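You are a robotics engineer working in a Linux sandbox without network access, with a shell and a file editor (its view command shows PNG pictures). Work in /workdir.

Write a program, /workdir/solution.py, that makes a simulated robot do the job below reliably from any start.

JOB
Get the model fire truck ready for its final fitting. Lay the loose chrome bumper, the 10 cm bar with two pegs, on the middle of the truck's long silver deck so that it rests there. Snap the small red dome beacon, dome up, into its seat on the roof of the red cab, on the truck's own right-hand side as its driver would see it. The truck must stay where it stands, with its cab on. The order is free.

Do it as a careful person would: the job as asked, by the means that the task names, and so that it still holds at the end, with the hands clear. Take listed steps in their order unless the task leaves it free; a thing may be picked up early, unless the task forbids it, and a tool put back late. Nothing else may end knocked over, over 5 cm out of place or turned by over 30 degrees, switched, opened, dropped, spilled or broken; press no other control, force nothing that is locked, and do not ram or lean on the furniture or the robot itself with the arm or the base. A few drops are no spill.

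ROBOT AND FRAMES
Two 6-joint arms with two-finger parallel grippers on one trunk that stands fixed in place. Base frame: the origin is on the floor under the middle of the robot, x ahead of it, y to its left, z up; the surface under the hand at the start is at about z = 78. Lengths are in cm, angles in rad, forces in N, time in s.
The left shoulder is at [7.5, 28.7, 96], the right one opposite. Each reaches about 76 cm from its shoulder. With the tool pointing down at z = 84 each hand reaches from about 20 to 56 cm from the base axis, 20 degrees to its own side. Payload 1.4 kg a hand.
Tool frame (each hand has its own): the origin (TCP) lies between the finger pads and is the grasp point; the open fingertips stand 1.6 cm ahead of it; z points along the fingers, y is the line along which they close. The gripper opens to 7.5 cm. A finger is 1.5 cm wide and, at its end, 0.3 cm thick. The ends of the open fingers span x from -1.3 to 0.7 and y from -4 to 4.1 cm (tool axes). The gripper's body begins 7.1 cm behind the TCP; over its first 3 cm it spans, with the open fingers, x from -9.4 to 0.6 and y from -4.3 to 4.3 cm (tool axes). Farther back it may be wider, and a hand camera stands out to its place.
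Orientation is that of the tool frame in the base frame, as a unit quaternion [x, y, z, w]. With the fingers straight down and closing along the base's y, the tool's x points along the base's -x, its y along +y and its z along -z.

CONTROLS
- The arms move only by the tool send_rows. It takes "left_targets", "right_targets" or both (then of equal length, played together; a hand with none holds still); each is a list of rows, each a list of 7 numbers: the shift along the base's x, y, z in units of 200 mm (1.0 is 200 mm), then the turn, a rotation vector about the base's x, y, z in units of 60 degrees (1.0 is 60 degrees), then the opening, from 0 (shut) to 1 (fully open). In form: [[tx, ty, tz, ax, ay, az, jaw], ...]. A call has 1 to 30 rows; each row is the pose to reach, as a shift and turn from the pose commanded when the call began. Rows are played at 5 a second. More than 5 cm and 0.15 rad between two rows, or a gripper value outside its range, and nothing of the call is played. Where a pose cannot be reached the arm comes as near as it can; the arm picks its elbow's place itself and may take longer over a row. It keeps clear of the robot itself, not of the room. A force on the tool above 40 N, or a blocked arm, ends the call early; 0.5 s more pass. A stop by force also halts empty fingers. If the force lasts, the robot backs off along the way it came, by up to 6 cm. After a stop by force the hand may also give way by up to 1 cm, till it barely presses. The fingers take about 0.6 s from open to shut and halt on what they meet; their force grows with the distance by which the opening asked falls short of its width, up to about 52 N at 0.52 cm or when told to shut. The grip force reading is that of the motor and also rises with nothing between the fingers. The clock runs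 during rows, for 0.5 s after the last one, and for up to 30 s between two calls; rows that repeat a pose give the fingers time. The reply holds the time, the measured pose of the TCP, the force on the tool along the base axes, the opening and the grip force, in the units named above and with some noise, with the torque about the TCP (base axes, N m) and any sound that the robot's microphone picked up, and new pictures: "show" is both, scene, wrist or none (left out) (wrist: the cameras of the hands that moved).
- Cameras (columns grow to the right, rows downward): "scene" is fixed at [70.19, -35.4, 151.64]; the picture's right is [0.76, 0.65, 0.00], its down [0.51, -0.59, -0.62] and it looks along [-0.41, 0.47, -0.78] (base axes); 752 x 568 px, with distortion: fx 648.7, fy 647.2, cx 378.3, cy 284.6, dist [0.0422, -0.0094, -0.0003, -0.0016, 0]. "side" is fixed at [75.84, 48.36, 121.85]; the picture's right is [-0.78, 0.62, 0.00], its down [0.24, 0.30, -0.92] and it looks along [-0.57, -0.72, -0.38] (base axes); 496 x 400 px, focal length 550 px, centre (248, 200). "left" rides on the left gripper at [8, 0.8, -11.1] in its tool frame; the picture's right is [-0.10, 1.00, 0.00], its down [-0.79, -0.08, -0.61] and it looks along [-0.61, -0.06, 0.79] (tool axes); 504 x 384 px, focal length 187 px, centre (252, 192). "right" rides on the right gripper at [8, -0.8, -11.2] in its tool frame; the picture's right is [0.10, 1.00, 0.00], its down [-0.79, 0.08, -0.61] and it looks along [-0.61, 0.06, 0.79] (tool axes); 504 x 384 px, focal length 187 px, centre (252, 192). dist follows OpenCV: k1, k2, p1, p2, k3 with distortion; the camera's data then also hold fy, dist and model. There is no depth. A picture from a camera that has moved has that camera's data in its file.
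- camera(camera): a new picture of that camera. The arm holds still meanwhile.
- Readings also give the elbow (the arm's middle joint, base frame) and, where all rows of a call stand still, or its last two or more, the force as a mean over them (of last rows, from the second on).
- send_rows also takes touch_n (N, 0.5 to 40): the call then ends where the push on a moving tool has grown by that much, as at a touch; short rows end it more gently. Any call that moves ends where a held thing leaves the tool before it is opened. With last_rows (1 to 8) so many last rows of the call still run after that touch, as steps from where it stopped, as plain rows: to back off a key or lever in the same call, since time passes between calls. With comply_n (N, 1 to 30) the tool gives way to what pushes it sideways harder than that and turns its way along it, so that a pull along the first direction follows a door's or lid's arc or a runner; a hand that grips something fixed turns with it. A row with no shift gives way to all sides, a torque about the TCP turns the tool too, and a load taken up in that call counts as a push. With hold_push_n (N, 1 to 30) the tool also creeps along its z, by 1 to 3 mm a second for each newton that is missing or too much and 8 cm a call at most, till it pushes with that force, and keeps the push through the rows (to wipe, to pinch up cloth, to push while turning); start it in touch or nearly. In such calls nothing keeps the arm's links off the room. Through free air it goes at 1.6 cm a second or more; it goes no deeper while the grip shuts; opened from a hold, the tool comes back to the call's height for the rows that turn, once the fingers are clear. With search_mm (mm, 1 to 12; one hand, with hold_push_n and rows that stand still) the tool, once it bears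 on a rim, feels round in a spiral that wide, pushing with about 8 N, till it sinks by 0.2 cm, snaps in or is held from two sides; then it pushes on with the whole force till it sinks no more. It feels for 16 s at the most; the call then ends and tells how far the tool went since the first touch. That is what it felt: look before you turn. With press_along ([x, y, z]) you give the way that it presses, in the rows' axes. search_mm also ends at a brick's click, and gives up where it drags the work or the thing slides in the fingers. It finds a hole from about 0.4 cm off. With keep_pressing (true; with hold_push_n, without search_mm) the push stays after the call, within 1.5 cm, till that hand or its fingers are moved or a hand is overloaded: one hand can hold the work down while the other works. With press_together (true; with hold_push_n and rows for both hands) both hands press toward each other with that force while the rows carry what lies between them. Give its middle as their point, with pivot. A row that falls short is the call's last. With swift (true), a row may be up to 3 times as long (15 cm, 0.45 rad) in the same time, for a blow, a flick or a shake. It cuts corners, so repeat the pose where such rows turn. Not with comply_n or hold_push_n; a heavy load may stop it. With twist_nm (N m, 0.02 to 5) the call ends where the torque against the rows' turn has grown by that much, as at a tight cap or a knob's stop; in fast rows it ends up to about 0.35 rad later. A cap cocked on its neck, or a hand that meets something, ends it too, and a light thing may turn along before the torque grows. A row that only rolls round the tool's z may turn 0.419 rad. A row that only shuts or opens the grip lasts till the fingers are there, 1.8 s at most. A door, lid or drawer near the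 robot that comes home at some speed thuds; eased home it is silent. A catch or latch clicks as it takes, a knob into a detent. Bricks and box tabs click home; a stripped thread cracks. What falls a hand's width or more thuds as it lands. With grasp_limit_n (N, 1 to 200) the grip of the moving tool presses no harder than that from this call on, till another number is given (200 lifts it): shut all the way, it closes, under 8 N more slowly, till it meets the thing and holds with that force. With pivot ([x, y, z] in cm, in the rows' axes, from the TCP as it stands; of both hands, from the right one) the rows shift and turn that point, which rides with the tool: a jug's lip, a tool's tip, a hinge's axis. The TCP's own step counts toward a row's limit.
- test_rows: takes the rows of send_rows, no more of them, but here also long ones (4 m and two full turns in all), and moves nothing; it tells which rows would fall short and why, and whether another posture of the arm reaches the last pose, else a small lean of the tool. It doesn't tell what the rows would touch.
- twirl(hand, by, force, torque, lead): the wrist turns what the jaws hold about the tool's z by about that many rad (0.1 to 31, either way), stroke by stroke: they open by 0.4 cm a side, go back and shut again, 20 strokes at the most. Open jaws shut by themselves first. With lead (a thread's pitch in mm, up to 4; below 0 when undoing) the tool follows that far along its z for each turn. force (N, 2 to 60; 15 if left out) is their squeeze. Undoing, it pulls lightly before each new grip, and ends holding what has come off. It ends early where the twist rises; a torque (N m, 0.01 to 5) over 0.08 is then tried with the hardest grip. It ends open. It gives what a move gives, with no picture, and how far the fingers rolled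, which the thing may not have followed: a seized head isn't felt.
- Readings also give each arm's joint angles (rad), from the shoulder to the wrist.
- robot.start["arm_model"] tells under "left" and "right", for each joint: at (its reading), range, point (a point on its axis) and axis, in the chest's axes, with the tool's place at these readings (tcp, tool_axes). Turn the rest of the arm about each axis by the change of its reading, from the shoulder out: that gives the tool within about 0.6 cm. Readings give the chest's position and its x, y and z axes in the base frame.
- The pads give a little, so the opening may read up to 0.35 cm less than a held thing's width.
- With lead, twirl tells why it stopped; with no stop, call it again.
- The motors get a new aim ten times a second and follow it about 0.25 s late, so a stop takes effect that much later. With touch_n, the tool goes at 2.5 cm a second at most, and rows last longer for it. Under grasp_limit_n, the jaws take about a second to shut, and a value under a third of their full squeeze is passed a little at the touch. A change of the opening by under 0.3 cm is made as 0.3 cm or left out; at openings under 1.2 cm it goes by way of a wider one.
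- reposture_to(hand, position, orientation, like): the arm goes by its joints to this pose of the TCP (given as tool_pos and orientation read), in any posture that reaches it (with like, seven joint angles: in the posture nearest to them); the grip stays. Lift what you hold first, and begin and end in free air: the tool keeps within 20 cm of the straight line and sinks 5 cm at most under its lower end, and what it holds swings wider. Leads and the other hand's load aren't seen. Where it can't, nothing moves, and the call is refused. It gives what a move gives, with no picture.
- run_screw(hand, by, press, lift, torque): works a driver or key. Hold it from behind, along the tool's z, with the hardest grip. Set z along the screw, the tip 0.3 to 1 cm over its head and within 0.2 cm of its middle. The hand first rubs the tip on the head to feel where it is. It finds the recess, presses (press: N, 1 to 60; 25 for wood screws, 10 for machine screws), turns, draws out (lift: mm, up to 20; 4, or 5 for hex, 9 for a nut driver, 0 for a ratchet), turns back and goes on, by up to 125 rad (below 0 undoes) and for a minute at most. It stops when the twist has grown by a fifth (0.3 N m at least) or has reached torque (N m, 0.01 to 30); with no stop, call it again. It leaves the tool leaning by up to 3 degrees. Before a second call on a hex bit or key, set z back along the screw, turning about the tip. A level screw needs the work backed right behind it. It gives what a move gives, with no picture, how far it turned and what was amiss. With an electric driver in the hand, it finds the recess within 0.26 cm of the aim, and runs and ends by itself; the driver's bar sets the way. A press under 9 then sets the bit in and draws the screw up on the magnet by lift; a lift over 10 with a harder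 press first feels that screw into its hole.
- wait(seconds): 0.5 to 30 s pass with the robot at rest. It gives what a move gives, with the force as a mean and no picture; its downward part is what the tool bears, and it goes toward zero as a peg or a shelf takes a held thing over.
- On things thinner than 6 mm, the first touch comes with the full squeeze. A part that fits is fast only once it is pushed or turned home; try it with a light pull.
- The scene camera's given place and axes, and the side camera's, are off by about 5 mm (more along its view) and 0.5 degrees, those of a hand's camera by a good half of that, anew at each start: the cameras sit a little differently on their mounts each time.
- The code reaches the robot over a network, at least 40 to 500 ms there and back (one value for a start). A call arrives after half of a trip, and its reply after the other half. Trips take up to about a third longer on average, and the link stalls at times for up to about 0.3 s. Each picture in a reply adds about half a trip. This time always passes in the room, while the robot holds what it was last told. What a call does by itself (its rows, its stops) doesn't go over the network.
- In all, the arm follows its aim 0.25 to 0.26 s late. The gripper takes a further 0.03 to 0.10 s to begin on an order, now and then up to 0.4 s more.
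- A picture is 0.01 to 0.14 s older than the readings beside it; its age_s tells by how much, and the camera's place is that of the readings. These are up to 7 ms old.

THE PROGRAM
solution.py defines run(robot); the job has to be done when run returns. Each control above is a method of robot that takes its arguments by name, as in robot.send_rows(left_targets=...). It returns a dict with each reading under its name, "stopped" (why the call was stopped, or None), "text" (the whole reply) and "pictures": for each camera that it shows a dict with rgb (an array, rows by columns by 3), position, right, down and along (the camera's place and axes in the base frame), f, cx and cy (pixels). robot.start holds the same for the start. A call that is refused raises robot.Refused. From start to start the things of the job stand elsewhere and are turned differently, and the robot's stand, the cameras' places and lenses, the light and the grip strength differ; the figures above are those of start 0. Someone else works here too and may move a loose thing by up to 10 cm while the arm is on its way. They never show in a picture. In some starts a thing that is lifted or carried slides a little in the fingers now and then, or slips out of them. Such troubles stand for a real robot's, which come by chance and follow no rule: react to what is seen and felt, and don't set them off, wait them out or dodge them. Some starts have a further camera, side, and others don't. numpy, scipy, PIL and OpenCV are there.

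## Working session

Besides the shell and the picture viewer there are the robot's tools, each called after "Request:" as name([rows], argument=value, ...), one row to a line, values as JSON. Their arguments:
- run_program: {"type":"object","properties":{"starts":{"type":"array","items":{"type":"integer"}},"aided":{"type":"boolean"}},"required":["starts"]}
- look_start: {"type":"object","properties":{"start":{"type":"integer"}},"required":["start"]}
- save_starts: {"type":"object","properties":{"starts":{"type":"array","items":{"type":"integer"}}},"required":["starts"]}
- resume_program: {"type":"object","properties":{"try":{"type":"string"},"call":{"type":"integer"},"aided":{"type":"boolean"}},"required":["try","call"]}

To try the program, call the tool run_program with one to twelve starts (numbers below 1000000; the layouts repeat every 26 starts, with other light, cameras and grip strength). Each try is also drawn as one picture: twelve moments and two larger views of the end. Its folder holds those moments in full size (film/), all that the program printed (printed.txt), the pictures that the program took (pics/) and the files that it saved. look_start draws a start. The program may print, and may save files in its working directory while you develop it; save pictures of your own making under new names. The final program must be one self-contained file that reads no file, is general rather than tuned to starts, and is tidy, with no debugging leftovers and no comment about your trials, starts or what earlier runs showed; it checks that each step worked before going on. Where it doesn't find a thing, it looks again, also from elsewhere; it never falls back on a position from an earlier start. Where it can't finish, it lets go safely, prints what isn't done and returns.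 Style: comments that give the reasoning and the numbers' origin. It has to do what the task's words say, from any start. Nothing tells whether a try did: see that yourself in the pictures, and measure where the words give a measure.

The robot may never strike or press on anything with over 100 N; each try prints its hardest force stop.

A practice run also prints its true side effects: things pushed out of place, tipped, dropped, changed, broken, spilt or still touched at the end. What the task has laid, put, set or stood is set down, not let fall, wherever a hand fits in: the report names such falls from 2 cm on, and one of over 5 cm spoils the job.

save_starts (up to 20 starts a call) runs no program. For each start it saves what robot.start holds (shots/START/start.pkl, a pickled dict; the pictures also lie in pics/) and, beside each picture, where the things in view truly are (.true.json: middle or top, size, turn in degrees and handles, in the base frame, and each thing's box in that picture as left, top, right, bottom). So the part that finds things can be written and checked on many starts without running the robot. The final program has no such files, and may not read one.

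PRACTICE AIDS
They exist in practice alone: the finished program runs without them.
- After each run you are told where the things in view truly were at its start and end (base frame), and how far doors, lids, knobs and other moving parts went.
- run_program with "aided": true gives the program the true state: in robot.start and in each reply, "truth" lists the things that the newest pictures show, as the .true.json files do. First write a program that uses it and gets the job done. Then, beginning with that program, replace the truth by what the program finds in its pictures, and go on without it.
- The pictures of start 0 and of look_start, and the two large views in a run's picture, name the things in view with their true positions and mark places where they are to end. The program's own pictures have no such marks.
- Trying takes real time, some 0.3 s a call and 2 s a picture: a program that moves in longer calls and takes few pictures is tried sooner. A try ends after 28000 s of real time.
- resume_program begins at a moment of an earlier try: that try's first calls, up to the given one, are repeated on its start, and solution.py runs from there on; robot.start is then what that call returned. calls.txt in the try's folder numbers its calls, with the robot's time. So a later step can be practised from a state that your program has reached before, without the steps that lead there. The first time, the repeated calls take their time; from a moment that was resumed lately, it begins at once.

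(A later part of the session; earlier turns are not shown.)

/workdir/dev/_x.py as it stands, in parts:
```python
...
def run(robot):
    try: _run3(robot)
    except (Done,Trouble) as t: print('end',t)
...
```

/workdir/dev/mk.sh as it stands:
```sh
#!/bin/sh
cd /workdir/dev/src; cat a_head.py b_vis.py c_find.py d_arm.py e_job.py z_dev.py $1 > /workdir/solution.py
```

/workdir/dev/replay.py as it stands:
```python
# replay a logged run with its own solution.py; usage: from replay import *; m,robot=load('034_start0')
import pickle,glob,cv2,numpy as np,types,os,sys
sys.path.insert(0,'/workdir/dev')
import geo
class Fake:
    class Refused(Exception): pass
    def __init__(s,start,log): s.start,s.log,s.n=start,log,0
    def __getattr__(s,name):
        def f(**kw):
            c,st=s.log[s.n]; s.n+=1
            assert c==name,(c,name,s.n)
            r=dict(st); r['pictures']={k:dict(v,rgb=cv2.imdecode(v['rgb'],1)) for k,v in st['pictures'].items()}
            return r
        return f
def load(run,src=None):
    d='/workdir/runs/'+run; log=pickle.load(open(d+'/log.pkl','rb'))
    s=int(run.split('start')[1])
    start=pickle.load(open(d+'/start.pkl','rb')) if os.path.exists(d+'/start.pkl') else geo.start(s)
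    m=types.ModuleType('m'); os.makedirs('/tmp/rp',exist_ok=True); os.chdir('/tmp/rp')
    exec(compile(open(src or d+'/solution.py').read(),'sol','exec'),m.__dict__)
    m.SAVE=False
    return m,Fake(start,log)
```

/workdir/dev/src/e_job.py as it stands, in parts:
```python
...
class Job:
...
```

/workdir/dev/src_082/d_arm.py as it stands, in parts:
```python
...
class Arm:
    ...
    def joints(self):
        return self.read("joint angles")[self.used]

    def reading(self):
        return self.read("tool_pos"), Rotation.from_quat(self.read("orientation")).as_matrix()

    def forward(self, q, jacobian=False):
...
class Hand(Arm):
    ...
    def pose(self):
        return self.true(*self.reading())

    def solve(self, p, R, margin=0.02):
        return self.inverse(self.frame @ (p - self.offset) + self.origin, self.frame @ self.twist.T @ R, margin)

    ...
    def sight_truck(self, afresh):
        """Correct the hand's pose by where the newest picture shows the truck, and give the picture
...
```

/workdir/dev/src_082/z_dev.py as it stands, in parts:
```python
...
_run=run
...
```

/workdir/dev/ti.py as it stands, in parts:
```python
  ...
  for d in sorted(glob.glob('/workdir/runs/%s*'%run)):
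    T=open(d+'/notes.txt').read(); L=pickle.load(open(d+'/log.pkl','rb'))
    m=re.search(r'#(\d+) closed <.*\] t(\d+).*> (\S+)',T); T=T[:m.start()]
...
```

```bash
cd /workdir/dev; cat > tj.py <<'E'
from replay import *
import multiprocessing as mp,io,contextlib,re
def one(run):
    m,robot=load(run); S={}
    class Done(Exception): pass
    feel=m.feel
    def hook(hand,aim,level):
        r=feel(hand,aim,level)
        if sys._getframe(1).f_code.co_name=='take_beacon':
            S['touch']=hand.pose(); S['dome']=sys._getframe(1).f_locals['dome'].copy(); S.setdefault('all',[]).append((hand.pose(),S['dome']))
        return r
    m.feel=hook
    def note(*w):
        if w[0]=='closed': S['w']=w[2]; S['t']=m._S['roof beacon']['tilt']; S['dome2']=sys._getframe(1).f_locals['dome'].copy(); raise Done
    m.note=note
    with contextlib.redirect_stdout(io.StringIO()):
        try: m._run(robot)
        except Done: pass
    out=''
    for (p,R),_ in S['all']:
        c=p+R@[.59,1.7,1.6]-S['dome2']+[12,0,0]; e=p+R@[-.46,1.7,1.6]-S['dome2']+[12,0,0]
        out+=' | corner x %.2f far x %.2f +z %.2f'%(c[0],e[0],e[2]-c[2])
    return '%s w %.2f t%3d roll %+.1f'%(run,S['w'],S['t'],np.degrees(R[2,1]))+out
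if __name__=='__main__':
    runs=[os.path.basename(d) for a in sys.argv[1:] for d in sorted(glob.glob('/workdir/runs/%s*'%a))]
    for l in mp.Pool(2).map(one,runs): print(l)
E
python3 tj.py 082 077 069_start132 064_start120
```

```text
082_start143 w 0.59 t  0 roll -0.4 | corner x 12.97 far x 13.59 +z 0.42 | corner x 13.22 far x 13.84 +z 0.43
082_start144 w 0.59 t  1 roll -0.1 | corner x 13.52 far x 14.11 +z 0.53 | corner x 13.45 far x 14.03 +z 0.53
082_start145 w 0.59 t  0 roll -0.3 | corner x 13.17 far x 13.70 +z 0.52 | corner x 13.18 far x 13.71 +z 0.53
082_start146 w 0.58 t  2 roll +0.1 | corner x 13.42 far x 14.00 +z 0.53 | corner x 13.38 far x 13.96 +z 0.53
082_start147 w 0.60 t  0 roll -0.8 | corner x 13.39 far x 13.90 +z 0.58 | corner x 13.26 far x 13.77 +z 0.58
082_start148 w 0.60 t  7 roll -0.3 | corner x 13.11 far x 13.74 +z 0.37 | corner x 13.28 far x 13.91 +z 0.38
082_start149 w 0.61 t  0 roll +0.3 | corner x 13.27 far x 13.90 +z 0.43 | corner x 13.31 far x 13.93 +z 0.44
082_start150 w 0.00 t112 roll -0.8 | corner x 13.59 far x 14.12 +z 0.53 | corner x 13.27 far x 13.80 +z 0.53
082_start151 w 0.60 t  4 roll +0.0 | corner x 13.40 far x 13.93 +z 0.48 | corner x 13.33 far x 13.85 +z 0.49
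082_start152 w 0.59 t  2 roll -0.5 | corner x 13.39 far x 13.92 +z 0.52 | corner x 13.48 far x 14.00 +z 0.53
077_start131 w 0.58 t  2 roll -0.4 | corner x 13.72 far x 14.24 +z 0.53 | corner x 13.46 far x 13.98 +z 0.52 | corner x 13.45 far x 13.97 +z 0.52
077_start132 w 0.59 t  1 roll -0.4 | corner x 13.20 far x 13.83 +z 0.38 | corner x 13.17 far x 13.81 +z 0.37 | corner x 13.27 far x 13.91 +z 0.38
077_start137 w 0.61 t  2 roll -0.9 | corner x 13.42 far x 14.00 +z 0.53 | corner x 13.16 far x 13.75 +z 0.52 | corner x 13.17 far x 13.76 +z 0.52
077_start138 w 0.59 t  1 roll -0.0 | corner x 13.68 far x 14.27 +z 0.49 | corner x 13.24 far x 13.84 +z 0.48 | corner x 13.37 far x 13.96 +z 0.49
077_start139 w 0.00 t114 roll -0.3 | corner x 13.44 far x 14.04 +z 0.26 | corner x 13.51 far x 14.10 +z 0.28 | corner x 13.42 far x 14.01 +z 0.27
077_start140 w 0.59 t  3 roll -1.0 | corner x 13.45 far x 14.04 +z 0.52 | corner x 13.48 far x 14.07 +z 0.53 | corner x 13.19 far x 13.78 +z 0.52
077_start141 w 0.62 t  1 roll -0.2 | corner x 13.32 far x 13.98 +z 0.22 | corner x 13.37 far x 14.03 +z 0.23 | corner x 13.20 far x 13.86 +z 0.22
077_start142 w 0.57 t  2 roll -0.3 | corner x 12.87 far x 13.46 +z 0.52 | corner x 13.19 far x 13.78 +z 0.53 | corner x 13.14 far x 13.72 +z 0.53
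069_start132 w 0.54 t 16 roll -0.4 | corner x 13.33 far x 13.90 +z 0.33 | corner x 13.34 far x 13.92 +z 0.32 | corner x 13.25 far x 13.83 +z 0.32
064_start120 w 0.53 t  0 roll -0.1 | corner x 13.59 far x 14.11 +z 0.53
```

```bash
cd /workdir/runs; for d in 079_* ; do echo $d; grep SER $d/notes.txt | sed 's/#[0-9]* SER//' | cut -c1-110; done; grep -l SER */notes.txt | tr '\n' ' '; grep -E "touch|closed|before" 078_*/notes.txt | sed 's/<[lr] dp[^>]*\] t/ t/; s/notes.txt//' | grep -v "bumper" | cut -c1-120 | grep -v "touch"
```

```text
079_start106
 p21 h 0.72 own 0.72 x 0.37 | w 0.59 t2 z78.6 jump [ 0.11  0.   -0.03] | open t0 6 
 p21 h 0.63 own 0.62 x 0.46 | w 0.59 t2 z78.6 jump [-0.03 -0.01  0.03] | open t0 8 
 p21 h 0.65 own 0.64 x 0.41 | w 0.59 t3 z78.6 jump [0. 0. 0.] | open t0 10 
 p21 h 0.76 own 0.75 x 0.40 | w 0.59 t4 z78.6 jump [-0.    0.01  0.  ] | open t36 16 
079_start110
 p30 h 0.79 own 0.79 x 0.56 | w 0.58 t1 z78.6 jump [ 0.01 -0.    0.01] | open t0 1 
 p30 h 0.85 own 0.85 x 0.57 | w 0.58 t3 z78.6 jump [0.   0.   0.01] | open t0 1 
 p30 h 0.79 own 0.79 x 0.43 | w 0.00 t127 z78.5 jump [-0.01 -0.02  0.  ] | open t104 1 
079_start120
 p30 h 0.74 own 0.74 x 0.41 | w 0.58 t1 z78.6 jump [-0.04 -0.12  0.07] | open t0 6 
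 p30 h 0.88 own 0.87 x 0.50 | w 0.00 t101 z78.5 jump [ 0.02 -0.08  0.06] | open t103 7 
079_start137
 p27 h 0.72 own 0.73 x 0.51 | w 0.58 t2 z78.6 jump [0.01 0.01 0.  ] | open t0 17 
 p27 h 0.86 own 0.86 x 0.58 | w 0.52 t0 z78.6 jump [0.   0.01 0.  ] | open t0 20 
 p27 h 0.94 own 0.95 x 0.59 | w 0.00 t102 z78.5 jump [ 0.21 -0.02  0.17] | open t104 21 
079_start139
 p15 h 0.67 own 0.66 x 0.31 | w 0.60 t1 z78.6 jump [0.   0.   0.01] | open t0 13 
 p15 h 0.86 own 0.86 x 0.50 | w 0.60 t1 z78.6 jump [-0.03 -0.02 -0.09] | open t104 22 
079_start141
 p12 h 0.67 own 0.67 x 0.35 | w 0.59 t2 z78.6 jump [ 0.01  0.01 -0.02] | open t36 2 
079_start106/notes.txt 079_start110/notes.txt 079_start120/notes.txt 079_start137/notes.txt 079_start139/notes.txt 079_start141/notes.txt 078_start106/:#48 before close  t0 y-90> [ 0.39 -0.    1.52] [-0.13 -0.18 -0.13 -0.19 -0.02 -0.24  0.01 -0.11] 
078_start106/:#50 closed  t2 y-90> 0.59 [0. 0. 0.] 
078_start110/:#96 before close  t0 y-90> [0.49 0.   1.52] [-0.22 -0.24 -0.37 -0.18 -0.39 -0.33 -0.2  -0.32 -0.21  0.04 -
078_start110/:#98 closed  t2 y-90> 0.59 [-0.   -0.03  0.02] 
078_start120/:#51 before close  t0 y-90> [ 0.46 -0.    1.56] [ 0.18 -0.08  0.09  0.07 -0.09  0.04  0.3   0.15 -0.01  0.0
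078_start120/:#53 closed  t1 y-90> 0.59 [0.01 0.01 0.01] 
078_start121/:#90 before close  t0 y-90> [ 0.39 -0.    1.62] [ 0.24  0.04  0.31 -0.11  0.04 -0.18  0.1   0.04  0.36  0.0
078_start121/:#92 closed  t3 y-90> 0.59 [ 0.02 -0.04  0.08] 
078_start139/:#52 before close  t0 y-90> [ 0.41 -0.    1.48] [-0.06 -0.14 -0.13  0.02 -0.17 -0.19 -0.15 -0.11] 
078_start139/:#54 closed  t1 y-91> 0.6 [-0.08 -0.01 -0.1 ] 
```

```bash
cd /workdir/dev; sed -i '$d' y17.py; cat >> y17.py <<'E'
PROBES=[(z,0,[0]) for z in (0.5,0.42,0.34,0.27)]
Job.hold_truck=lambda self,hand: None
E
./mk.sh ../y17.py
```

```text
(no output)
```

Request:
run_program(starts=[139,141,144,145,148,151], aided=true)

```text
start 139: the program ran to its end; ended at 171 s after 119 calls; force stops 0; side effects: none; picture: runs/089_start139/film.png
truly, at the start (base frame, cm): chrome bumper middle [52.1, -12.0, 79.4], turned 139.0 degrees; truck deck top [40.2, -3.8, 83.8], turned -90.0 degrees; truck cab middle [40.0, 14.8, 83.8], turned -90.0 degrees; boom rest middle [40.0, 7.3, 85.1], turned -90.0 degrees; front left wheel middle [35.8, 12.5, 80.1], turned to -0.0 degrees (shut 0.0, open 360.0); front right wheel middle [44.2, 12.5, 80.1], turned to -0.0 degrees (shut 0.0, open 360.0); model fire truck middle [39.9, -2.9, 82.1], turned -90.0 degrees; roof beacon middle [52.0, 12.0, 78.6], turned -90.0 degrees; rear left wheel middle [36.5, -15.4, 80.1], turned to -0.0 degrees (shut 0.0, open 360.0); rear right wheel middle [43.4, -15.4, 80.1], turned to -0.0 degrees (shut 0.0, open 360.0); wax tin middle [60.5, -43.0, 78.7], turned -90.0 degrees; dusting brush middle [55.7, -63.4, 78.5], turned -89.0 degrees; cement brush middle [59.5, -61.1, 78.3], turned -92.0 degrees; wide paint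 brush middle [63.0, -61.2, 78.4], turned -86.0 degrees
truly, at the end (base frame, cm): chrome bumper middle [52.1, -12.0, 79.4], turned 139.0 degrees; truck deck top [40.2, -3.8, 83.8], turned -90.0 degrees; truck cab middle [40.0, 14.8, 83.8], turned -90.0 degrees; roof beacon middle [48.4, 9.5, 78.5], turned 103.0 degrees; front right wheel middle [44.2, 12.5, 80.1], turned to -0.0 degrees (shut 0.0, open 360.0); boom rest middle [40.0, 7.3, 85.1], turned -90.0 degrees; model fire truck middle [39.9, -2.9, 82.1], turned -90.0 degrees; mirror stay middle [78.7, 20.0, 78.4], turned -90.0 degrees; mirror head middle [80.2, 18.0, 78.5], turned -90.0 degrees; rear right wheel middle [43.4, -15.4, 80.1], turned to -0.0 degrees (shut 0.0, open 360.0); ladder bracket middle [81.0, 7.6, 78.5], turned 129.0 degrees; mirror stay middle [81.7, 16.6, 78.5], turned -90.0 degrees; ladder bracket middle [81.3, 3.9, 78.5], turned -98.0 degrees; mirror stay middle [82.0, 19.6, 78.5], turned -90.0 degrees; ladder bracket middle [81.4, 1.6, 78.5], turned 63.0 degrees; rear left wheel middle [36.5, -15.4, 80.1], turned to -0.0 degrees (shut 0.0, open 360.0)
truly, parts that move: front left wheel turns from 0 (shut) to 360 (open) degrees: -0 at the start, -0 to -0 on the way, -0 at the end; front right wheel turns from 0 (shut) to 360 (open) degrees: -0 at the start, -0 to -0 on the way, -0 at the end; rear left wheel turns from 0 (shut) to 360 (open) degrees: -0 at the start, -0 to -0 on the way, -0 at the end; rear right wheel turns from 0 (shut) to 360 (open) degrees: -0 at the start, -0 to -0 on the way, -0 at the end
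p15 z 0.49 f -0.01 True ask 0.00 w 0.00 F 38 t89 dz 0.61
end

start 141: the program ran to its end; ended at 229 s after 139 calls; force stops 0; side effects: none; picture: runs/089_start141/film.png
truly, at the start (base frame, cm): chrome bumper middle [51.5, -19.3, 79.2], turned -30.0 degrees; truck deck top [40.2, -3.8, 83.8], turned -90.0 degrees; truck cab middle [40.0, 14.8, 83.8], turned -90.0 degrees; boom rest middle [40.0, 7.3, 85.1], turned -90.0 degrees; front left wheel middle [35.8, 12.5, 80.1], turned to -0.0 degrees (shut 0.0, open 360.0); front right wheel middle [44.2, 12.5, 80.1], turned to -0.0 degrees (shut 0.0, open 360.0); model fire truck middle [39.9, -2.9, 82.1], turned -90.0 degrees; roof beacon middle [52.0, 12.0, 78.6], turned -90.0 degrees; rear left wheel middle [36.5, -15.4, 80.1], turned to -0.0 degrees (shut 0.0, open 360.0); rear right wheel middle [43.4, -15.4, 80.1], turned to -0.0 degrees (shut 0.0, open 360.0); wax tin middle [60.5, -43.0, 78.7], turned -90.0 degrees; dusting brush middle [55.7, -63.4, 78.5], turned -89.0 degrees; cement brush middle [59.5, -61.1, 78.3], turned -92.0 degrees; wide paint brush middle [63.0, -61.2, 78.4], turned -86.0 degrees
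truly, at the end (base frame, cm): chrome bumper middle [51.5, -19.3, 79.2], turned -30.0 degrees; truck deck top [40.2, -3.8, 83.8], turned -90.0 degrees; truck cab middle [40.0, 14.8, 83.8], turned -90.0 degrees; roof beacon middle [51.9, 11.9, 78.5], turned -85.0 degrees; front right wheel middle [44.2, 12.5, 80.1], turned to -0.0 degrees (shut 0.0, open 360.0); boom rest middle [40.0, 7.3, 85.1], turned -90.0 degrees; model fire truck middle [39.9, -2.9, 82.1], turned -90.0 degrees; mirror head middle [80.2, 18.0, 78.5], turned -90.0 degrees; rear right wheel middle [43.4, -15.4, 80.1], turned to -0.0 degrees (shut 0.0, open 360.0); ladder bracket middle [81.0, 7.6, 78.5], turned 129.0 degrees; mirror stay middle [81.7, 16.6, 78.5], turned -90.0 degrees; ladder bracket middle [81.3, 3.9, 78.5], turned -98.0 degrees; ladder bracket middle [81.4, 1.6, 78.5], turned 63.0 degrees; rear left wheel middle [36.5, -15.4, 80.1], turned to -0.0 degrees (shut 0.0, open 360.0); mirror stay middle [83.9, 15.9, 78.5], turned -90.0 degrees; paper towel middle [88.3, 9.6, 78.3], its own corners [[77.6, 22.6, 78.3], [78.6, -4.1, 78.7], [99.0, -4.0, 78.3], [98.1, 23.5, 78.3]], 100% lying open
truly, parts that move: front left wheel turns from 0 (shut) to 360 (open) degrees: -0 at the start, -0 to -0 on the way, -0 at the end; front right wheel turns from 0 (shut) to 360 (open) degrees: -0 at the start, -0 to -0 on the way, -0 at the end; rear left wheel turns from 0 (shut) to 360 (open) degrees: -0 at the start, -0 to -0 on the way, -0 at the end; rear right wheel turns from 0 (shut) to 360 (open) degrees: -0 at the start, -0 to -0 on the way, -0 at the end
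p12 z 0.47 f -0.03 True ask 0.00 w 0.73 F 60 t2 dz 0.01
p12 z 0.41 f -0.00 True ask 0.00 w 0.76 F 60 t2 dz 0.00
p12 z 0.38 f -0.07 True ask 0.00 w 0.76 F 60 t3 dz 0.05
p12 z 0.25 f -0.07 True ask 0.00 w 0.76 F 60 t1 dz 0.00
end

start 144: the program ran to its end; ended at 195 s after 120 calls; force stops 0; side effects: none; picture: runs/089_start144/film.png
truly, at the start (base frame, cm): chrome bumper middle [56.1, -26.8, 79.2], turned -155.0 degrees; truck deck top [45.2, -8.8, 83.8], turned -90.0 degrees; truck cab middle [45.0, 9.8, 83.8], turned -90.0 degrees; front left wheel middle [40.8, 7.5, 80.1], turned to -0.0 degrees (shut 0.0, open 360.0); boom rest middle [45.0, 2.4, 85.1], turned -90.0 degrees; front right wheel middle [49.2, 7.5, 80.1], turned to -0.0 degrees (shut 0.0, open 360.0); model fire truck middle [44.9, -7.9, 82.1], turned -90.0 degrees; roof beacon middle [57.0, 7.0, 78.6], turned -90.0 degrees; rear left wheel middle [41.5, -20.4, 80.1], turned to -0.0 degrees (shut 0.0, open 360.0); rear right wheel middle [48.4, -20.4, 80.1], turned to -0.0 degrees (shut 0.0, open 360.0); wax tin middle [65.5, -48.0, 78.7], turned -90.0 degrees
truly, at the end (base frame, cm): chrome bumper middle [56.1, -26.8, 79.2], turned -155.0 degrees; truck deck top [45.2, -8.8, 83.8], turned -90.0 degrees; truck cab middle [45.0, 9.8, 83.8], turned -90.0 degrees; roof beacon middle [57.0, 6.9, 78.6], turned -91.0 degrees; front right wheel middle [49.2, 7.5, 80.1], turned to -0.0 degrees (shut 0.0, open 360.0); boom rest middle [45.0, 2.4, 85.1], turned -90.0 degrees; model fire truck middle [44.9, -7.9, 82.1], turned -90.0 degrees; mirror stay middle [83.7, 15.0, 78.4], turned -90.0 degrees; rear right wheel middle [48.4, -20.4, 80.1], turned to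 -0.0 degrees (shut 0.0, open 360.0); mirror head middle [85.2, 13.0, 78.5], turned -90.0 degrees; ladder bracket middle [86.0, 2.6, 78.5], turned 129.0 degrees; mirror stay middle [86.7, 11.6, 78.5], turned -90.0 degrees; ladder bracket middle [86.3, -1.1, 78.5], turned -98.0 degrees; ladder bracket middle [86.4, -3.4, 78.5], turned 63.0 degrees; rear left wheel middle [41.5, -20.4, 80.1], turned to -0.0 degrees (shut 0.0, open 360.0); mirror head middle [87.4, 15.9, 78.5], turned -90.0 degrees
truly, parts that move: front left wheel turns from 0 (shut) to 360 (open) degrees: -0 at the start, -0 to -0 on the way, -0 at the end; front right wheel turns from 0 (shut) to 360 (open) degrees: -0 at the start, -0 to -0 on the way, -0 at the end; rear left wheel turns from 0 (shut) to 360 (open) degrees: -0 at the start, -0 to -0 on the way, -0 at the end; rear right wheel turns from 0 (shut) to 360 (open) degrees: -0 at the start, -0 to -0 on the way, -0 at the end
p30 z 0.48 f -0.02 True ask 0.00 w 0.74 F 60 t2 dz 0.00
p30 z 0.40 f 0.07 True ask 0.00 w 0.74 F 60 t3 dz 0.00
p30 z 0.32 f -0.03 True ask 0.00 w 0.78 F 60 t2 dz 0.05
p30 z 0.26 f 0.02 True ask 0.00 w 0.78 F 60 t2 dz -0.01
end

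start 145: the program ran to its end; ended at 91 s after 49 calls; force stops 0; side effects: none; picture: runs/089_start145/film.png
truly, at the start (base frame, cm): chrome bumper middle [52.4, -13.3, 79.3], turned 148.0 degrees; truck deck top [40.2, -13.8, 83.8], turned -90.0 degrees; truck cab middle [40.0, 4.8, 83.8], turned -90.0 degrees; front left wheel middle [35.8, 2.5, 80.1], turned to -0.0 degrees (shut 0.0, open 360.0); boom rest middle [40.0, -2.7, 85.1], turned -90.0 degrees; front right wheel middle [44.2, 2.5, 80.1], turned to -0.0 degrees (shut 0.0, open 360.0); model fire truck middle [39.9, -12.9, 82.1], turned -90.0 degrees; roof beacon middle [52.0, 2.0, 78.6], turned -90.0 degrees; rear left wheel middle [36.5, -25.4, 80.1], turned to -0.0 degrees (shut 0.0, open 360.0); rear right wheel middle [43.4, -25.4, 80.1], turned to -0.0 degrees (shut 0.0, open 360.0); wax tin middle [60.5, -53.0, 78.7], turned -90.0 degrees
truly, at the end (base frame, cm): chrome bumper middle [52.4, -13.3, 79.3], turned 148.0 degrees; truck deck top [40.2, -13.8, 83.8], turned -90.0 degrees; truck cab middle [40.0, 4.8, 83.8], turned -90.0 degrees; roof beacon middle [51.4, 2.6, 78.4], turned -147.0 degrees; front right wheel middle [44.2, 2.5, 80.1], turned to -0.0 degrees (shut 0.0, open 360.0); boom rest middle [40.0, -2.7, 85.1], turned -90.0 degrees; model fire truck middle [39.9, -12.9, 82.1], turned -90.0 degrees; rear left wheel middle [36.5, -25.4, 80.1], turned to -0.0 degrees (shut 0.0, open 360.0); mirror stay middle [78.7, 10.0, 78.4], turned -90.0 degrees; rear right wheel middle [43.4, -25.4, 80.1], turned to -0.0 degrees (shut 0.0, open 360.0); mirror head middle [80.2, 8.0, 78.5], turned -90.0 degrees; ladder bracket middle [81.0, -2.4, 78.5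], turned 129.0 degrees; mirror stay middle [81.7, 6.6, 78.5], turned -90.0 degrees; mirror stay middle [82.0, 9.6, 78.5], turned -90.0 degrees; paper towel middle [88.3, -0.4, 78.3], its own corners [[77.6, 12.6, 78.3], [78.6, -14.1, 78.7], [99.0, -14.0, 78.3], [98.1, 13.5, 78.3]], 100% lying open; tub lid middle [84.8, 20.5, 78.6], turned -90.0 degrees
truly, parts that move: front left wheel turns from 0 (shut) to 360 (open) degrees: -0 at the start, -0 to -0 on the way, -0 at the end; front right wheel turns from 0 (shut) to 360 (open) degrees: -0 at the start, -0 to -0 on the way, -0 at the end; rear left wheel turns from 0 (shut) to 360 (open) degrees: -0 at the start, -0 to -0 on the way, -0 at the end; rear right wheel turns from 0 (shut) to 360 (open) degrees: -0 at the start, -0 to -0 on the way, -0 at the end; clothes peg leg turns from 0 (shut) to 14 (open) degrees: -0 at the start, -0 to -0 on the way, -0 at the end; magnifier head turns from -15 (shut) to 60 (open) degrees: -0 at the start, -0 to -0 on the way, -0 at the end
p30 z 0.47 f -0.01 True ask 0.00 w 0.59 F 56 t7 dz 0.00
end

start 148: the program ran to its end; ended at 172 s after 110 calls; force stops 0; side effects: none; picture: runs/089_start148/film.png
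truly, at the start (base frame, cm): chrome bumper middle [52.4, -20.5, 79.4], turned 152.0 degrees; truck deck top [40.2, -8.8, 83.8], turned -90.0 degrees; truck cab middle [40.0, 9.8, 83.8], turned -90.0 degrees; front left wheel middle [35.8, 7.5, 80.1], turned to -0.0 degrees (shut 0.0, open 360.0); boom rest middle [40.0, 2.3, 85.1], turned -90.0 degrees; front right wheel middle [44.2, 7.5, 80.1], turned to -0.0 degrees (shut 0.0, open 360.0); model fire truck middle [39.9, -7.9, 82.1], turned -90.0 degrees; roof beacon middle [52.0, 7.0, 78.6], turned -90.0 degrees; rear left wheel middle [36.5, -20.4, 80.1], turned to -0.0 degrees (shut 0.0, open 360.0); rear right wheel middle [43.4, -20.4, 80.1], turned to -0.0 degrees (shut 0.0, open 360.0); wax tin middle [60.5, -48.0, 78.7], turned -90.0 degrees; dusting brush middle [55.7, -68.4, 78.5], turned -89.0 degrees
truly, at the end (base frame, cm): chrome bumper middle [52.4, -20.5, 79.4], turned 152.0 degrees; truck deck top [40.2, -8.8, 83.8], turned -90.0 degrees; truck cab middle [40.0, 9.8, 83.8], turned -90.0 degrees; roof beacon middle [52.0, 6.9, 78.6], turned -91.0 degrees; front right wheel middle [44.2, 7.5, 80.1], turned to -0.0 degrees (shut 0.0, open 360.0); boom rest middle [40.0, 2.3, 85.1], turned -90.0 degrees; model fire truck middle [39.9, -7.9, 82.1], turned -90.0 degrees; rear right wheel middle [43.4, -20.4, 80.1], turned to -0.0 degrees (shut 0.0, open 360.0); mirror head middle [80.2, 13.0, 78.5], turned -90.0 degrees; ladder bracket middle [81.0, 2.6, 78.5], turned 129.0 degrees; rear left wheel middle [36.5, -20.4, 80.1], turned to -0.0 degrees (shut 0.0, open 360.0); mirror stay middle [81.7, 11.6, 78.5], turned -90.0 degrees; ladder bracket middle [81.3, -1.1, 78.5], turned -98.0 degrees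; ladder bracket middle [81.4, -3.4, 78.5], turned 63.0 degrees; mirror stay middle [83.9, 10.9, 78.5], turned -90.0 degrees; model fire axe middle [83.1, -11.2, 78.4], turned -90.0 degrees
truly, parts that move: front left wheel turns from 0 (shut) to 360 (open) degrees: -0 at the start, -0 to -0 on the way, -0 at the end; front right wheel turns from 0 (shut) to 360 (open) degrees: -0 at the start, -0 to -0 on the way, -0 at the end; rear left wheel turns from 0 (shut) to 360 (open) degrees: -0 at the start, -0 to -0 on the way, -0 at the end; rear right wheel turns from 0 (shut) to 360 (open) degrees: -0 at the start, -0 to -0 on the way, -0 at the end; clothes peg leg turns from 0 (shut) to 14 (open) degrees: -0 at the start, -0 to -0 on the way, -0 at the end; magnifier head turns from -15 (shut) to 60 (open) degrees: -0 at the start, -0 to -0 on the way, -0 at the end
p18 z 0.46 f -0.05 True ask 0.00 w 0.75 F 59 t2 dz -0.01
p18 z 0.44 f -0.02 True ask 0.00 w 0.75 F 59 t2 dz -0.01
p18 z 0.35 f -0.00 True ask 0.00 w 0.75 F 58 t2 dz 0.01
p18 z 0.24 f -0.05 True ask 0.00 w 0.75 F 58 t0 dz 0.02
end

start 151: the program ran to its end; ended at 78 s after 46 calls; force stops 0; side effects: none; picture: runs/089_start151/film.png
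truly, at the start (base frame, cm): chrome bumper middle [58.5, -15.2, 79.3], turned 5.0 degrees; truck deck top [45.2, -3.8, 83.8], turned -90.0 degrees; truck cab middle [45.0, 14.8, 83.8], turned -90.0 degrees; front left wheel middle [40.8, 12.5, 80.1], turned to -0.0 degrees (shut 0.0, open 360.0); boom rest middle [45.0, 7.3, 85.1], turned -90.0 degrees; front right wheel middle [49.2, 12.5, 80.1], turned to -0.0 degrees (shut 0.0, open 360.0); model fire truck middle [44.9, -2.9, 82.1], turned -90.0 degrees; rear left wheel middle [41.5, -15.4, 80.1], turned to -0.0 degrees (shut 0.0, open 360.0); roof beacon middle [57.0, 12.0, 78.6], turned -90.0 degrees; rear right wheel middle [48.4, -15.4, 80.1], turned to -0.0 degrees (shut 0.0, open 360.0); wax tin middle [65.5, -43.0, 78.7], turned -90.0 degrees
truly, at the end (base frame, cm): chrome bumper middle [58.5, -15.2, 79.3], turned 5.0 degrees; truck deck top [45.2, -3.8, 83.8], turned -90.0 degrees; truck cab middle [45.0, 14.8, 83.8], turned -90.0 degrees; roof beacon middle [57.1, 11.6, 78.5], turned -91.0 degrees; front right wheel middle [49.2, 12.5, 80.1], turned to -0.0 degrees (shut 0.0, open 360.0); boom rest middle [45.0, 7.3, 85.1], turned -90.0 degrees; model fire truck middle [44.9, -2.9, 82.1], turned -90.0 degrees; mirror stay middle [83.7, 20.0, 78.4], turned -90.0 degrees; rear right wheel middle [48.4, -15.4, 80.1], turned to -0.0 degrees (shut 0.0, open 360.0); mirror head middle [85.2, 18.0, 78.5], turned -90.0 degrees; ladder bracket middle [86.0, 7.6, 78.5], turned 129.0 degrees; mirror stay middle [86.7, 16.6, 78.5], turned -90.0 degrees; mirror stay middle [87.0, 19.6, 78.5], turned -90.0 degrees; rear left wheel middle [41.5, -15.4, 80.1], turned to -0.0 degrees (shut 0.0, open 360.0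); mirror stay middle [88.9, 15.9, 78.5], turned -90.0 degrees; paper towel middle [93.3, 9.6, 78.3], its own corners [[82.6, 22.6, 78.3], [83.6, -4.1, 78.7], [104.0, -4.0, 78.3], [103.1, 23.5, 78.3]], 100% lying open
truly, parts that move: front left wheel turns from 0 (shut) to 360 (open) degrees: -0 at the start, -0 to -0 on the way, -0 at the end; front right wheel turns from 0 (shut) to 360 (open) degrees: -0 at the start, -0 to -0 on the way, -0 at the end; rear left wheel turns from 0 (shut) to 360 (open) degrees: -0 at the start, -0 to -0 on the way, -0 at the end; rear right wheel turns from 0 (shut) to 360 (open) degrees: -0 at the start, -0 to -0 on the way, -0 at the end
p27 z 0.53 f 0.04 True ask 0.00 w 0.60 F 59 t6 dz 0.08
end
```

```bash
cd /workdir/runs; for f in */notes.txt; do l=$(grep -E "closed <l" $f | head -1 | sed 's/.*\] t/t/; s/ y.*> / w/; s/ \[.*//'); w=$(echo $l | sed 's/.*w//'); case $w in 0.6[6-9]*|0.7*) echo "$(dirname $f) $l taps $(grep -c ' tap ' $f) rocks $(grep -c ' rock ' $f) snap $(grep -c 'heard: snap' $(dirname $f)/printed.txt) $(grep -E 'released' $f | tail -1 | sed 's/.* be/be/') $(grep -m1 TROUBLE $f | sed 's/<.*//')";; esac; done; cat 089_start139/notes.txt | tail -4 | cut -c1-200
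```

```text
033_start5 t3 w0.74  taps 0 rocks 0 snap 1 be[ 2.6  0.4 87.7] t0 y-51>  
042_start0 t2 w0.7 taps 0 rocks 0 snap 0  
042_start1 t4 w0.75 taps 0 rocks 0 snap 1 be[ 2.7  0.4 87.7] t14 y-68>  
042_start17 t0 w0.72 taps 0 rocks 0 snap 0  
042_start7 t3 w0.74 taps 0 rocks 0 snap 2 be[ 2.6  0.4 87.7] t0 y-71>  
045_start0 t2 w0.7 taps 0 rocks 0 snap 0  
046_start0 t2 w0.7 taps 0 rocks 0 snap 0  
047_start0 t2 w0.7 taps 0 rocks 19 snap 0  
048_start0 t2 w0.7 taps 0 rocks 0 snap 1  
049_start0 t2 w0.7 taps 0 rocks 0 snap 1  
050_start0 t2 w0.7 taps 0 rocks 0 snap 1  
051_start0 t2 w0.7 taps 0 rocks 0 snap 2  
052_start0 t3 w0.74 taps 2 rocks 2 snap 1 be[ 2.6  0.4 87.7] t0 y-72> True  
052_start1 t11 w0.75 taps 80 rocks 15 snap 0  
052_start7 t0 w0.74 taps 1 rocks 0 snap 1 be[ 2.6  0.5 87.7] t0 y-70> True  
053_start1 t2 w0.75 taps 2 rocks 7 snap 1 be[ 2.6  0.5 87.7] t0 y-71> True  
053_start17 t3 w0.72 taps 13 rocks 0 snap 0  #104 TROUBLE seat_beacon the left arm was stopped: stopped in row 11 (left hand): the held thing left the tool; the commanded pose is now the measured one 
053_start3 t0 w0.73 taps 1 rocks 0 snap 1 be[ 2.6  0.4 87.7] t0 y-69> True  #61 TROUBLE lay_bumper the bumper is not where it was 
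054_start17 t3 w0.72 taps 13 rocks 0 snap 0  
055_start17 t3 w0.72 taps 13 rocks 0 snap 0  
061_start106 t13 w0.76 taps 213 rocks 42 snap 0  #347 TROUBLE seat_beacon the beacon doesn't snap in 
#110   home_in [ 0.01  0.05 -0.15] 
#112   home_in [-0.01  0.03 -0.13] 
#114   home_in [0.01 0.01 0.01] 
#119 cpu 6.02 
```

```bash
cd /workdir/dev; cat > tk.py <<'E'
from replay import *
import multiprocessing as mp,io,contextlib,re,copy
from scipy.spatial.transform import Rotation
def one(run):
    m,robot=load(run); S=[]
    class Done(Exception): pass
    def note(*w):
        if w[0] in('lookout','hover','over seat','before close'):
            hand=[x for x in w if isinstance(x,m.Hand)][0]
            if hand.side!='left': return
            h=copy.copy(hand); ok=True
            if w[0]!='lookout':
                for _ in range(2): ok=h.sight_truck(True) is not None
            Rr=h.frame.T@h.reading()[1]
            S.append((w[0],ok,h.twist.copy(),Rr,h.joints(),h.offset.copy()))
            if w[0]=='over seat': raise Done
        if w[0]=='TROUBLE': raise Done
    m.note=note
    with contextlib.redirect_stdout(io.StringIO()):
        try: m._run(robot)
        except Done: pass
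    rv=lambda R:np.degrees(Rotation.from_matrix(R).as_rotvec())
    _,_,T0,R0,_,_=S[0]; out='%s p%2.0f tw%s'%(run[4:],np.degrees(np.arccos(-R0[2,2])),rv(T0).round(1))
    for n,ok,T,R,q,o in S[1:]:
        if not ok: out+=' | %s -'%n[:5]; continue
        true=T@R; a=T0@R; b=R@R0.T@T0@R0
        out+=' | %s p%2.0f roll world %+.1f tool %+.1f'%(n[:5],np.degrees(np.arccos(-R[2,2])),np.degrees(true[2,1]-a[2,1]),np.degrees(true[2,1]-b[2,1]))
    return out
if __name__=='__main__':
    runs=[os.path.basename(d) for a in sys.argv[1:] for d in sorted(glob.glob('/workdir/runs/%s*'%a))]
    for l in mp.Pool(2).map(one,runs): print(l)
E
python3 tk.py 082 077
```

```text
start143 p 4 tw[-0.6 -3.2  0.5] | hover p23 roll world +0.1 tool +0.8 | befor - | over  p22 roll world -0.2 tool -0.5
start144 p10 tw[-0.4  1.1  1.1] | hover p31 roll world -1.0 tool -0.8 | befor - | over  p32 roll world -0.4 tool +0.1
start145 p14 tw[-1.9 -4.7  0.4] | hover p27 roll world +0.3 tool +1.6 | befor - | over  p27 roll world +0.0 tool -0.7
start146 p 9 tw[ 0.2 -0.7  1.1] | hover p30 roll world +0.2 tool +0.8 | befor - | over  p31 roll world -0.3 tool +0.1
start147 p19 tw[-0.6  0.9 -2.5] | hover p34 roll world +1.3 tool +0.7 | befor - | over  p35 roll world +0.9 tool +0.3
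start148 p 5 tw[0.2 0.5 1.1] | hover p22 roll world -0.9 tool -0.6 | befor - | over  p23 roll world -0.5 tool -0.1
start149 p10 tw[ 1.1 -0.6  0.9] | hover - | befor - | over  p25 roll world +0.0 tool +0.3
start150 p10 tw[-2.4  0.2  6.8] | hover - | befor -
start151 p10 tw[-0.7  1.5  4.4] | hover p28 roll world -1.1 tool +0.0 | befor - | over  p29 roll world -1.1 tool +0.4
start152 p10 tw[-1.4  0.4 -0.1] | hover p30 roll world +0.9 tool +0.9 | befor - | over  p31 roll world +0.6 tool +0.3
start131 p10 tw[ 1.6  2.  -0.1] | hover p33 roll world -0.4 tool -1.2 | befor - | over  p34 roll world -0.3 tool +0.1
start132 p 4 tw[ 0.2 -0.4  2.1] | hover p22 roll world -1.6 tool -0.9 | befor - | over  p22 roll world -1.1 tool -0.5
start137 p10 tw[-1.  -1.1  4. ] | hover p29 roll world -2.3 tool -0.6 | befor - | over  p30 roll world -1.8 tool -0.6
start138 p10 tw[ 2.4  2.2 -0.2] | hover p31 roll world +0.5 tool -0.1 | befor - | over  p32 roll world +0.1 tool +0.6
start139 p 5 tw[1.6 1.2 2.9] | hover p18 roll world -1.2 tool -1.2 | befor -
start140 p14 tw[-0.8 -2.5  2.9] | hover p30 roll world -0.6 tool +0.7 | befor - | over  p29 roll world -0.9 tool -0.4
start141 p 5 tw[ 0.6  2.  -3.3] | hover p15 roll world +0.4 tool -0.3 | befor - | over  p15 roll world +0.5 tool +0.4
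start142 p10 tw[-1.9 -0.9 -3.4] | hover p30 roll world +2.5 tool +1.6 | befor - | over  p29 roll world +1.8 tool +0.3
```

```bash
cd /workdir/dev; cat > tl.py <<'E'
from replay import *
import multiprocessing as mp,io,contextlib,re,copy
from scipy.spatial.transform import Rotation
def one(run):
    m,robot=load(run); S=[]
    class Done(Exception): pass
    def note(*w):
        if w[0] in('lookout','hover','over seat','over deck','opened'):
            hand=[x for x in w if isinstance(x,m.Hand)][0]
            h=copy.copy(hand); ok=True
            if w[0]!='lookout':
                for _ in range(2): ok=h.sight_truck(True) is not None
            else: ok=w[2]
            if ok:
                q=h.joints(); J=h.forward(q,True)[2]
                S.append(dict(run=run,n=w[0],side=h.side,tw=h.frame@Rotation.from_matrix(h.twist).as_rotvec(),dp=h.frame@h.offset,J=J,q=q,R=h.reading()[1]))
    m.note=note
    with contextlib.redirect_stdout(io.StringIO()):
        try: m._run(robot)
        except Exception as e: print(e)
    return S
if __name__=='__main__':
    runs=[os.path.basename(d) for a in sys.argv[1:] for d in sorted(glob.glob('/workdir/runs/%s*'%a))]
    pickle.dump(mp.Pool(2).map(one,runs),open('/workdir/dev/tw.pkl','wb'))
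E
time python3 tl.py 082 077 069 067
cat > tm.py <<'E'
import pickle,numpy as np,collections
np.set_printoptions(precision=2,suppress=True,linewidth=200)
E=collections.defaultdict(list); B=[]
for S in pickle.load(open('/workdir/dev/tw.pkl','rb')):
    last={}
    for s in S:
        if s['n']=='lookout':
            last[s['side']]=s; B.append(np.r_[np.degrees(np.linalg.solve(s['J'][3:,3:]/20,s['tw'])),s['dp']]); continue
        l=last[s['side']]; b=np.linalg.solve(l['J'][3:,3:]/20,l['tw'])
        E[s['n'],'att world'].append(np.degrees(s['tw']-l['tw']))
        E[s['n'],'att tool '].append(np.degrees(s['tw']-s['R']@l['R'].T@l['tw']))
        E[s['n'],'att joint'].append(np.degrees(s['tw']-s['J'][3:,3:]/20@b))
        E[s['n'],'pos const'].append(s['dp']-l['dp'])
        E[s['n'],'pos joint'].append(s['dp']-l['dp']-(s['J']-l['J'])[:3,3:]@b)
for k in sorted(E): e=np.array(E[k]); print(k,len(e),'mean',e.mean(0),'sd',e.std(0),'max',np.abs(e).max(0))
print(np.std(B,0)); print(np.corrcoef(np.transpose(B)))
E
python3 tm.py
```

```text
('hover', 'att joint') 38 mean [-0.2   0.27 -0.41] sd [1.25 0.93 0.4 ] max [5.32 3.55 1.89]
('hover', 'att tool ') 38 mean [-0.15  0.33 -0.43] sd [1.3  1.12 0.42] max [5.67 4.16 1.88]
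('hover', 'att world') 38 mean [-0.37  0.58 -0.42] sd [1.33 1.2  0.49] max [5.81 4.26 1.89]
('hover', 'pos const') 38 mean [ 0.01  0.06 -0.08] sd [0.11 0.43 0.22] max [0.31 2.25 0.49]
('hover', 'pos joint') 38 mean [ 0.03  0.04 -0.05] sd [0.11 0.41 0.15] max [0.37 2.25 0.49]
('opened', 'att joint') 30 mean [ 0.12  0.03 -0.44] sd [0.18 0.67 0.24] max [0.53 1.58 0.72]
('opened', 'att tool ') 30 mean [ 0.09 -0.02 -0.43] sd [0.38 0.61 0.23] max [0.8  1.53 0.73]
('opened', 'att world') 30 mean [-0.08  0.17 -0.44] sd [0.58 0.78 0.39] max [1.77 1.87 1.38]
('opened', 'pos const') 30 mean [ 0.15 -0.06 -0.04] sd [0.2  0.19 0.2 ] max [0.44 0.52 0.41]
('opened', 'pos joint') 30 mean [ 0.14 -0.06 -0.03] sd [0.19 0.19 0.09] max [0.39 0.5  0.27]
('over deck', 'att joint') 16 mean [-0.06 -0.82  0.07] sd [0.26 0.88 0.13] max [0.52 2.28 0.29]
('over deck', 'att tool ') 16 mean [-1.24 -1.11  0.24] sd [2.71 2.9  0.45] max [7.38 7.13 1.4 ]
('over deck', 'att world') 16 mean [ 0.13 -0.85  0.1 ] sd [0.35 0.99 0.21] max [0.85 2.73 0.49]
('over deck', 'pos const') 16 mean [-0.09 -0.02  0.06] sd [0.18 0.34 0.22] max [0.5  0.8  0.58]
('over deck', 'pos joint') 16 mean [-0.1  -0.1   0.03] sd [0.16 0.26 0.09] max [0.4  0.58 0.17]
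('over seat', 'att joint') 32 mean [ 0.12  0.27 -0.18] sd [0.17 0.56 0.13] max [0.44 1.57 0.46]
('over seat', 'att tool ') 32 mean [ 0.1   0.22 -0.16] sd [0.34 0.49 0.15] max [0.72 1.53 0.49]
('over seat', 'att world') 32 mean [-0.14  0.44 -0.18] sd [0.61 0.7  0.38] max [1.91 1.99 1.19]
('over seat', 'pos const') 32 mean [ 0.02  0.04 -0.09] sd [0.12 0.1  0.26] max [0.27 0.22 0.61]
('over seat', 'pos joint') 32 mean [ 0.01  0.04 -0.08] sd [0.11 0.09 0.1 ] max [0.23 0.2  0.32]
[2.58 1.5  2.87 0.69 0.91 0.15]
[[ 1.   -0.08  0.22  0.09 -0.39 -0.65]
 [-0.08  1.   -0.28 -0.    0.19 -0.13]
 [ 0.22 -0.28  1.   -0.23  0.05  0.14]
 [ 0.09 -0.   -0.23  1.   -0.08 -0.19]
 [-0.39  0.19  0.05 -0.08  1.    0.21]
 [-0.65 -0.13  0.14 -0.19  0.21  1.  ]]
real	3m50.936s
user	7m15.226s
sys	0m2.505s
```

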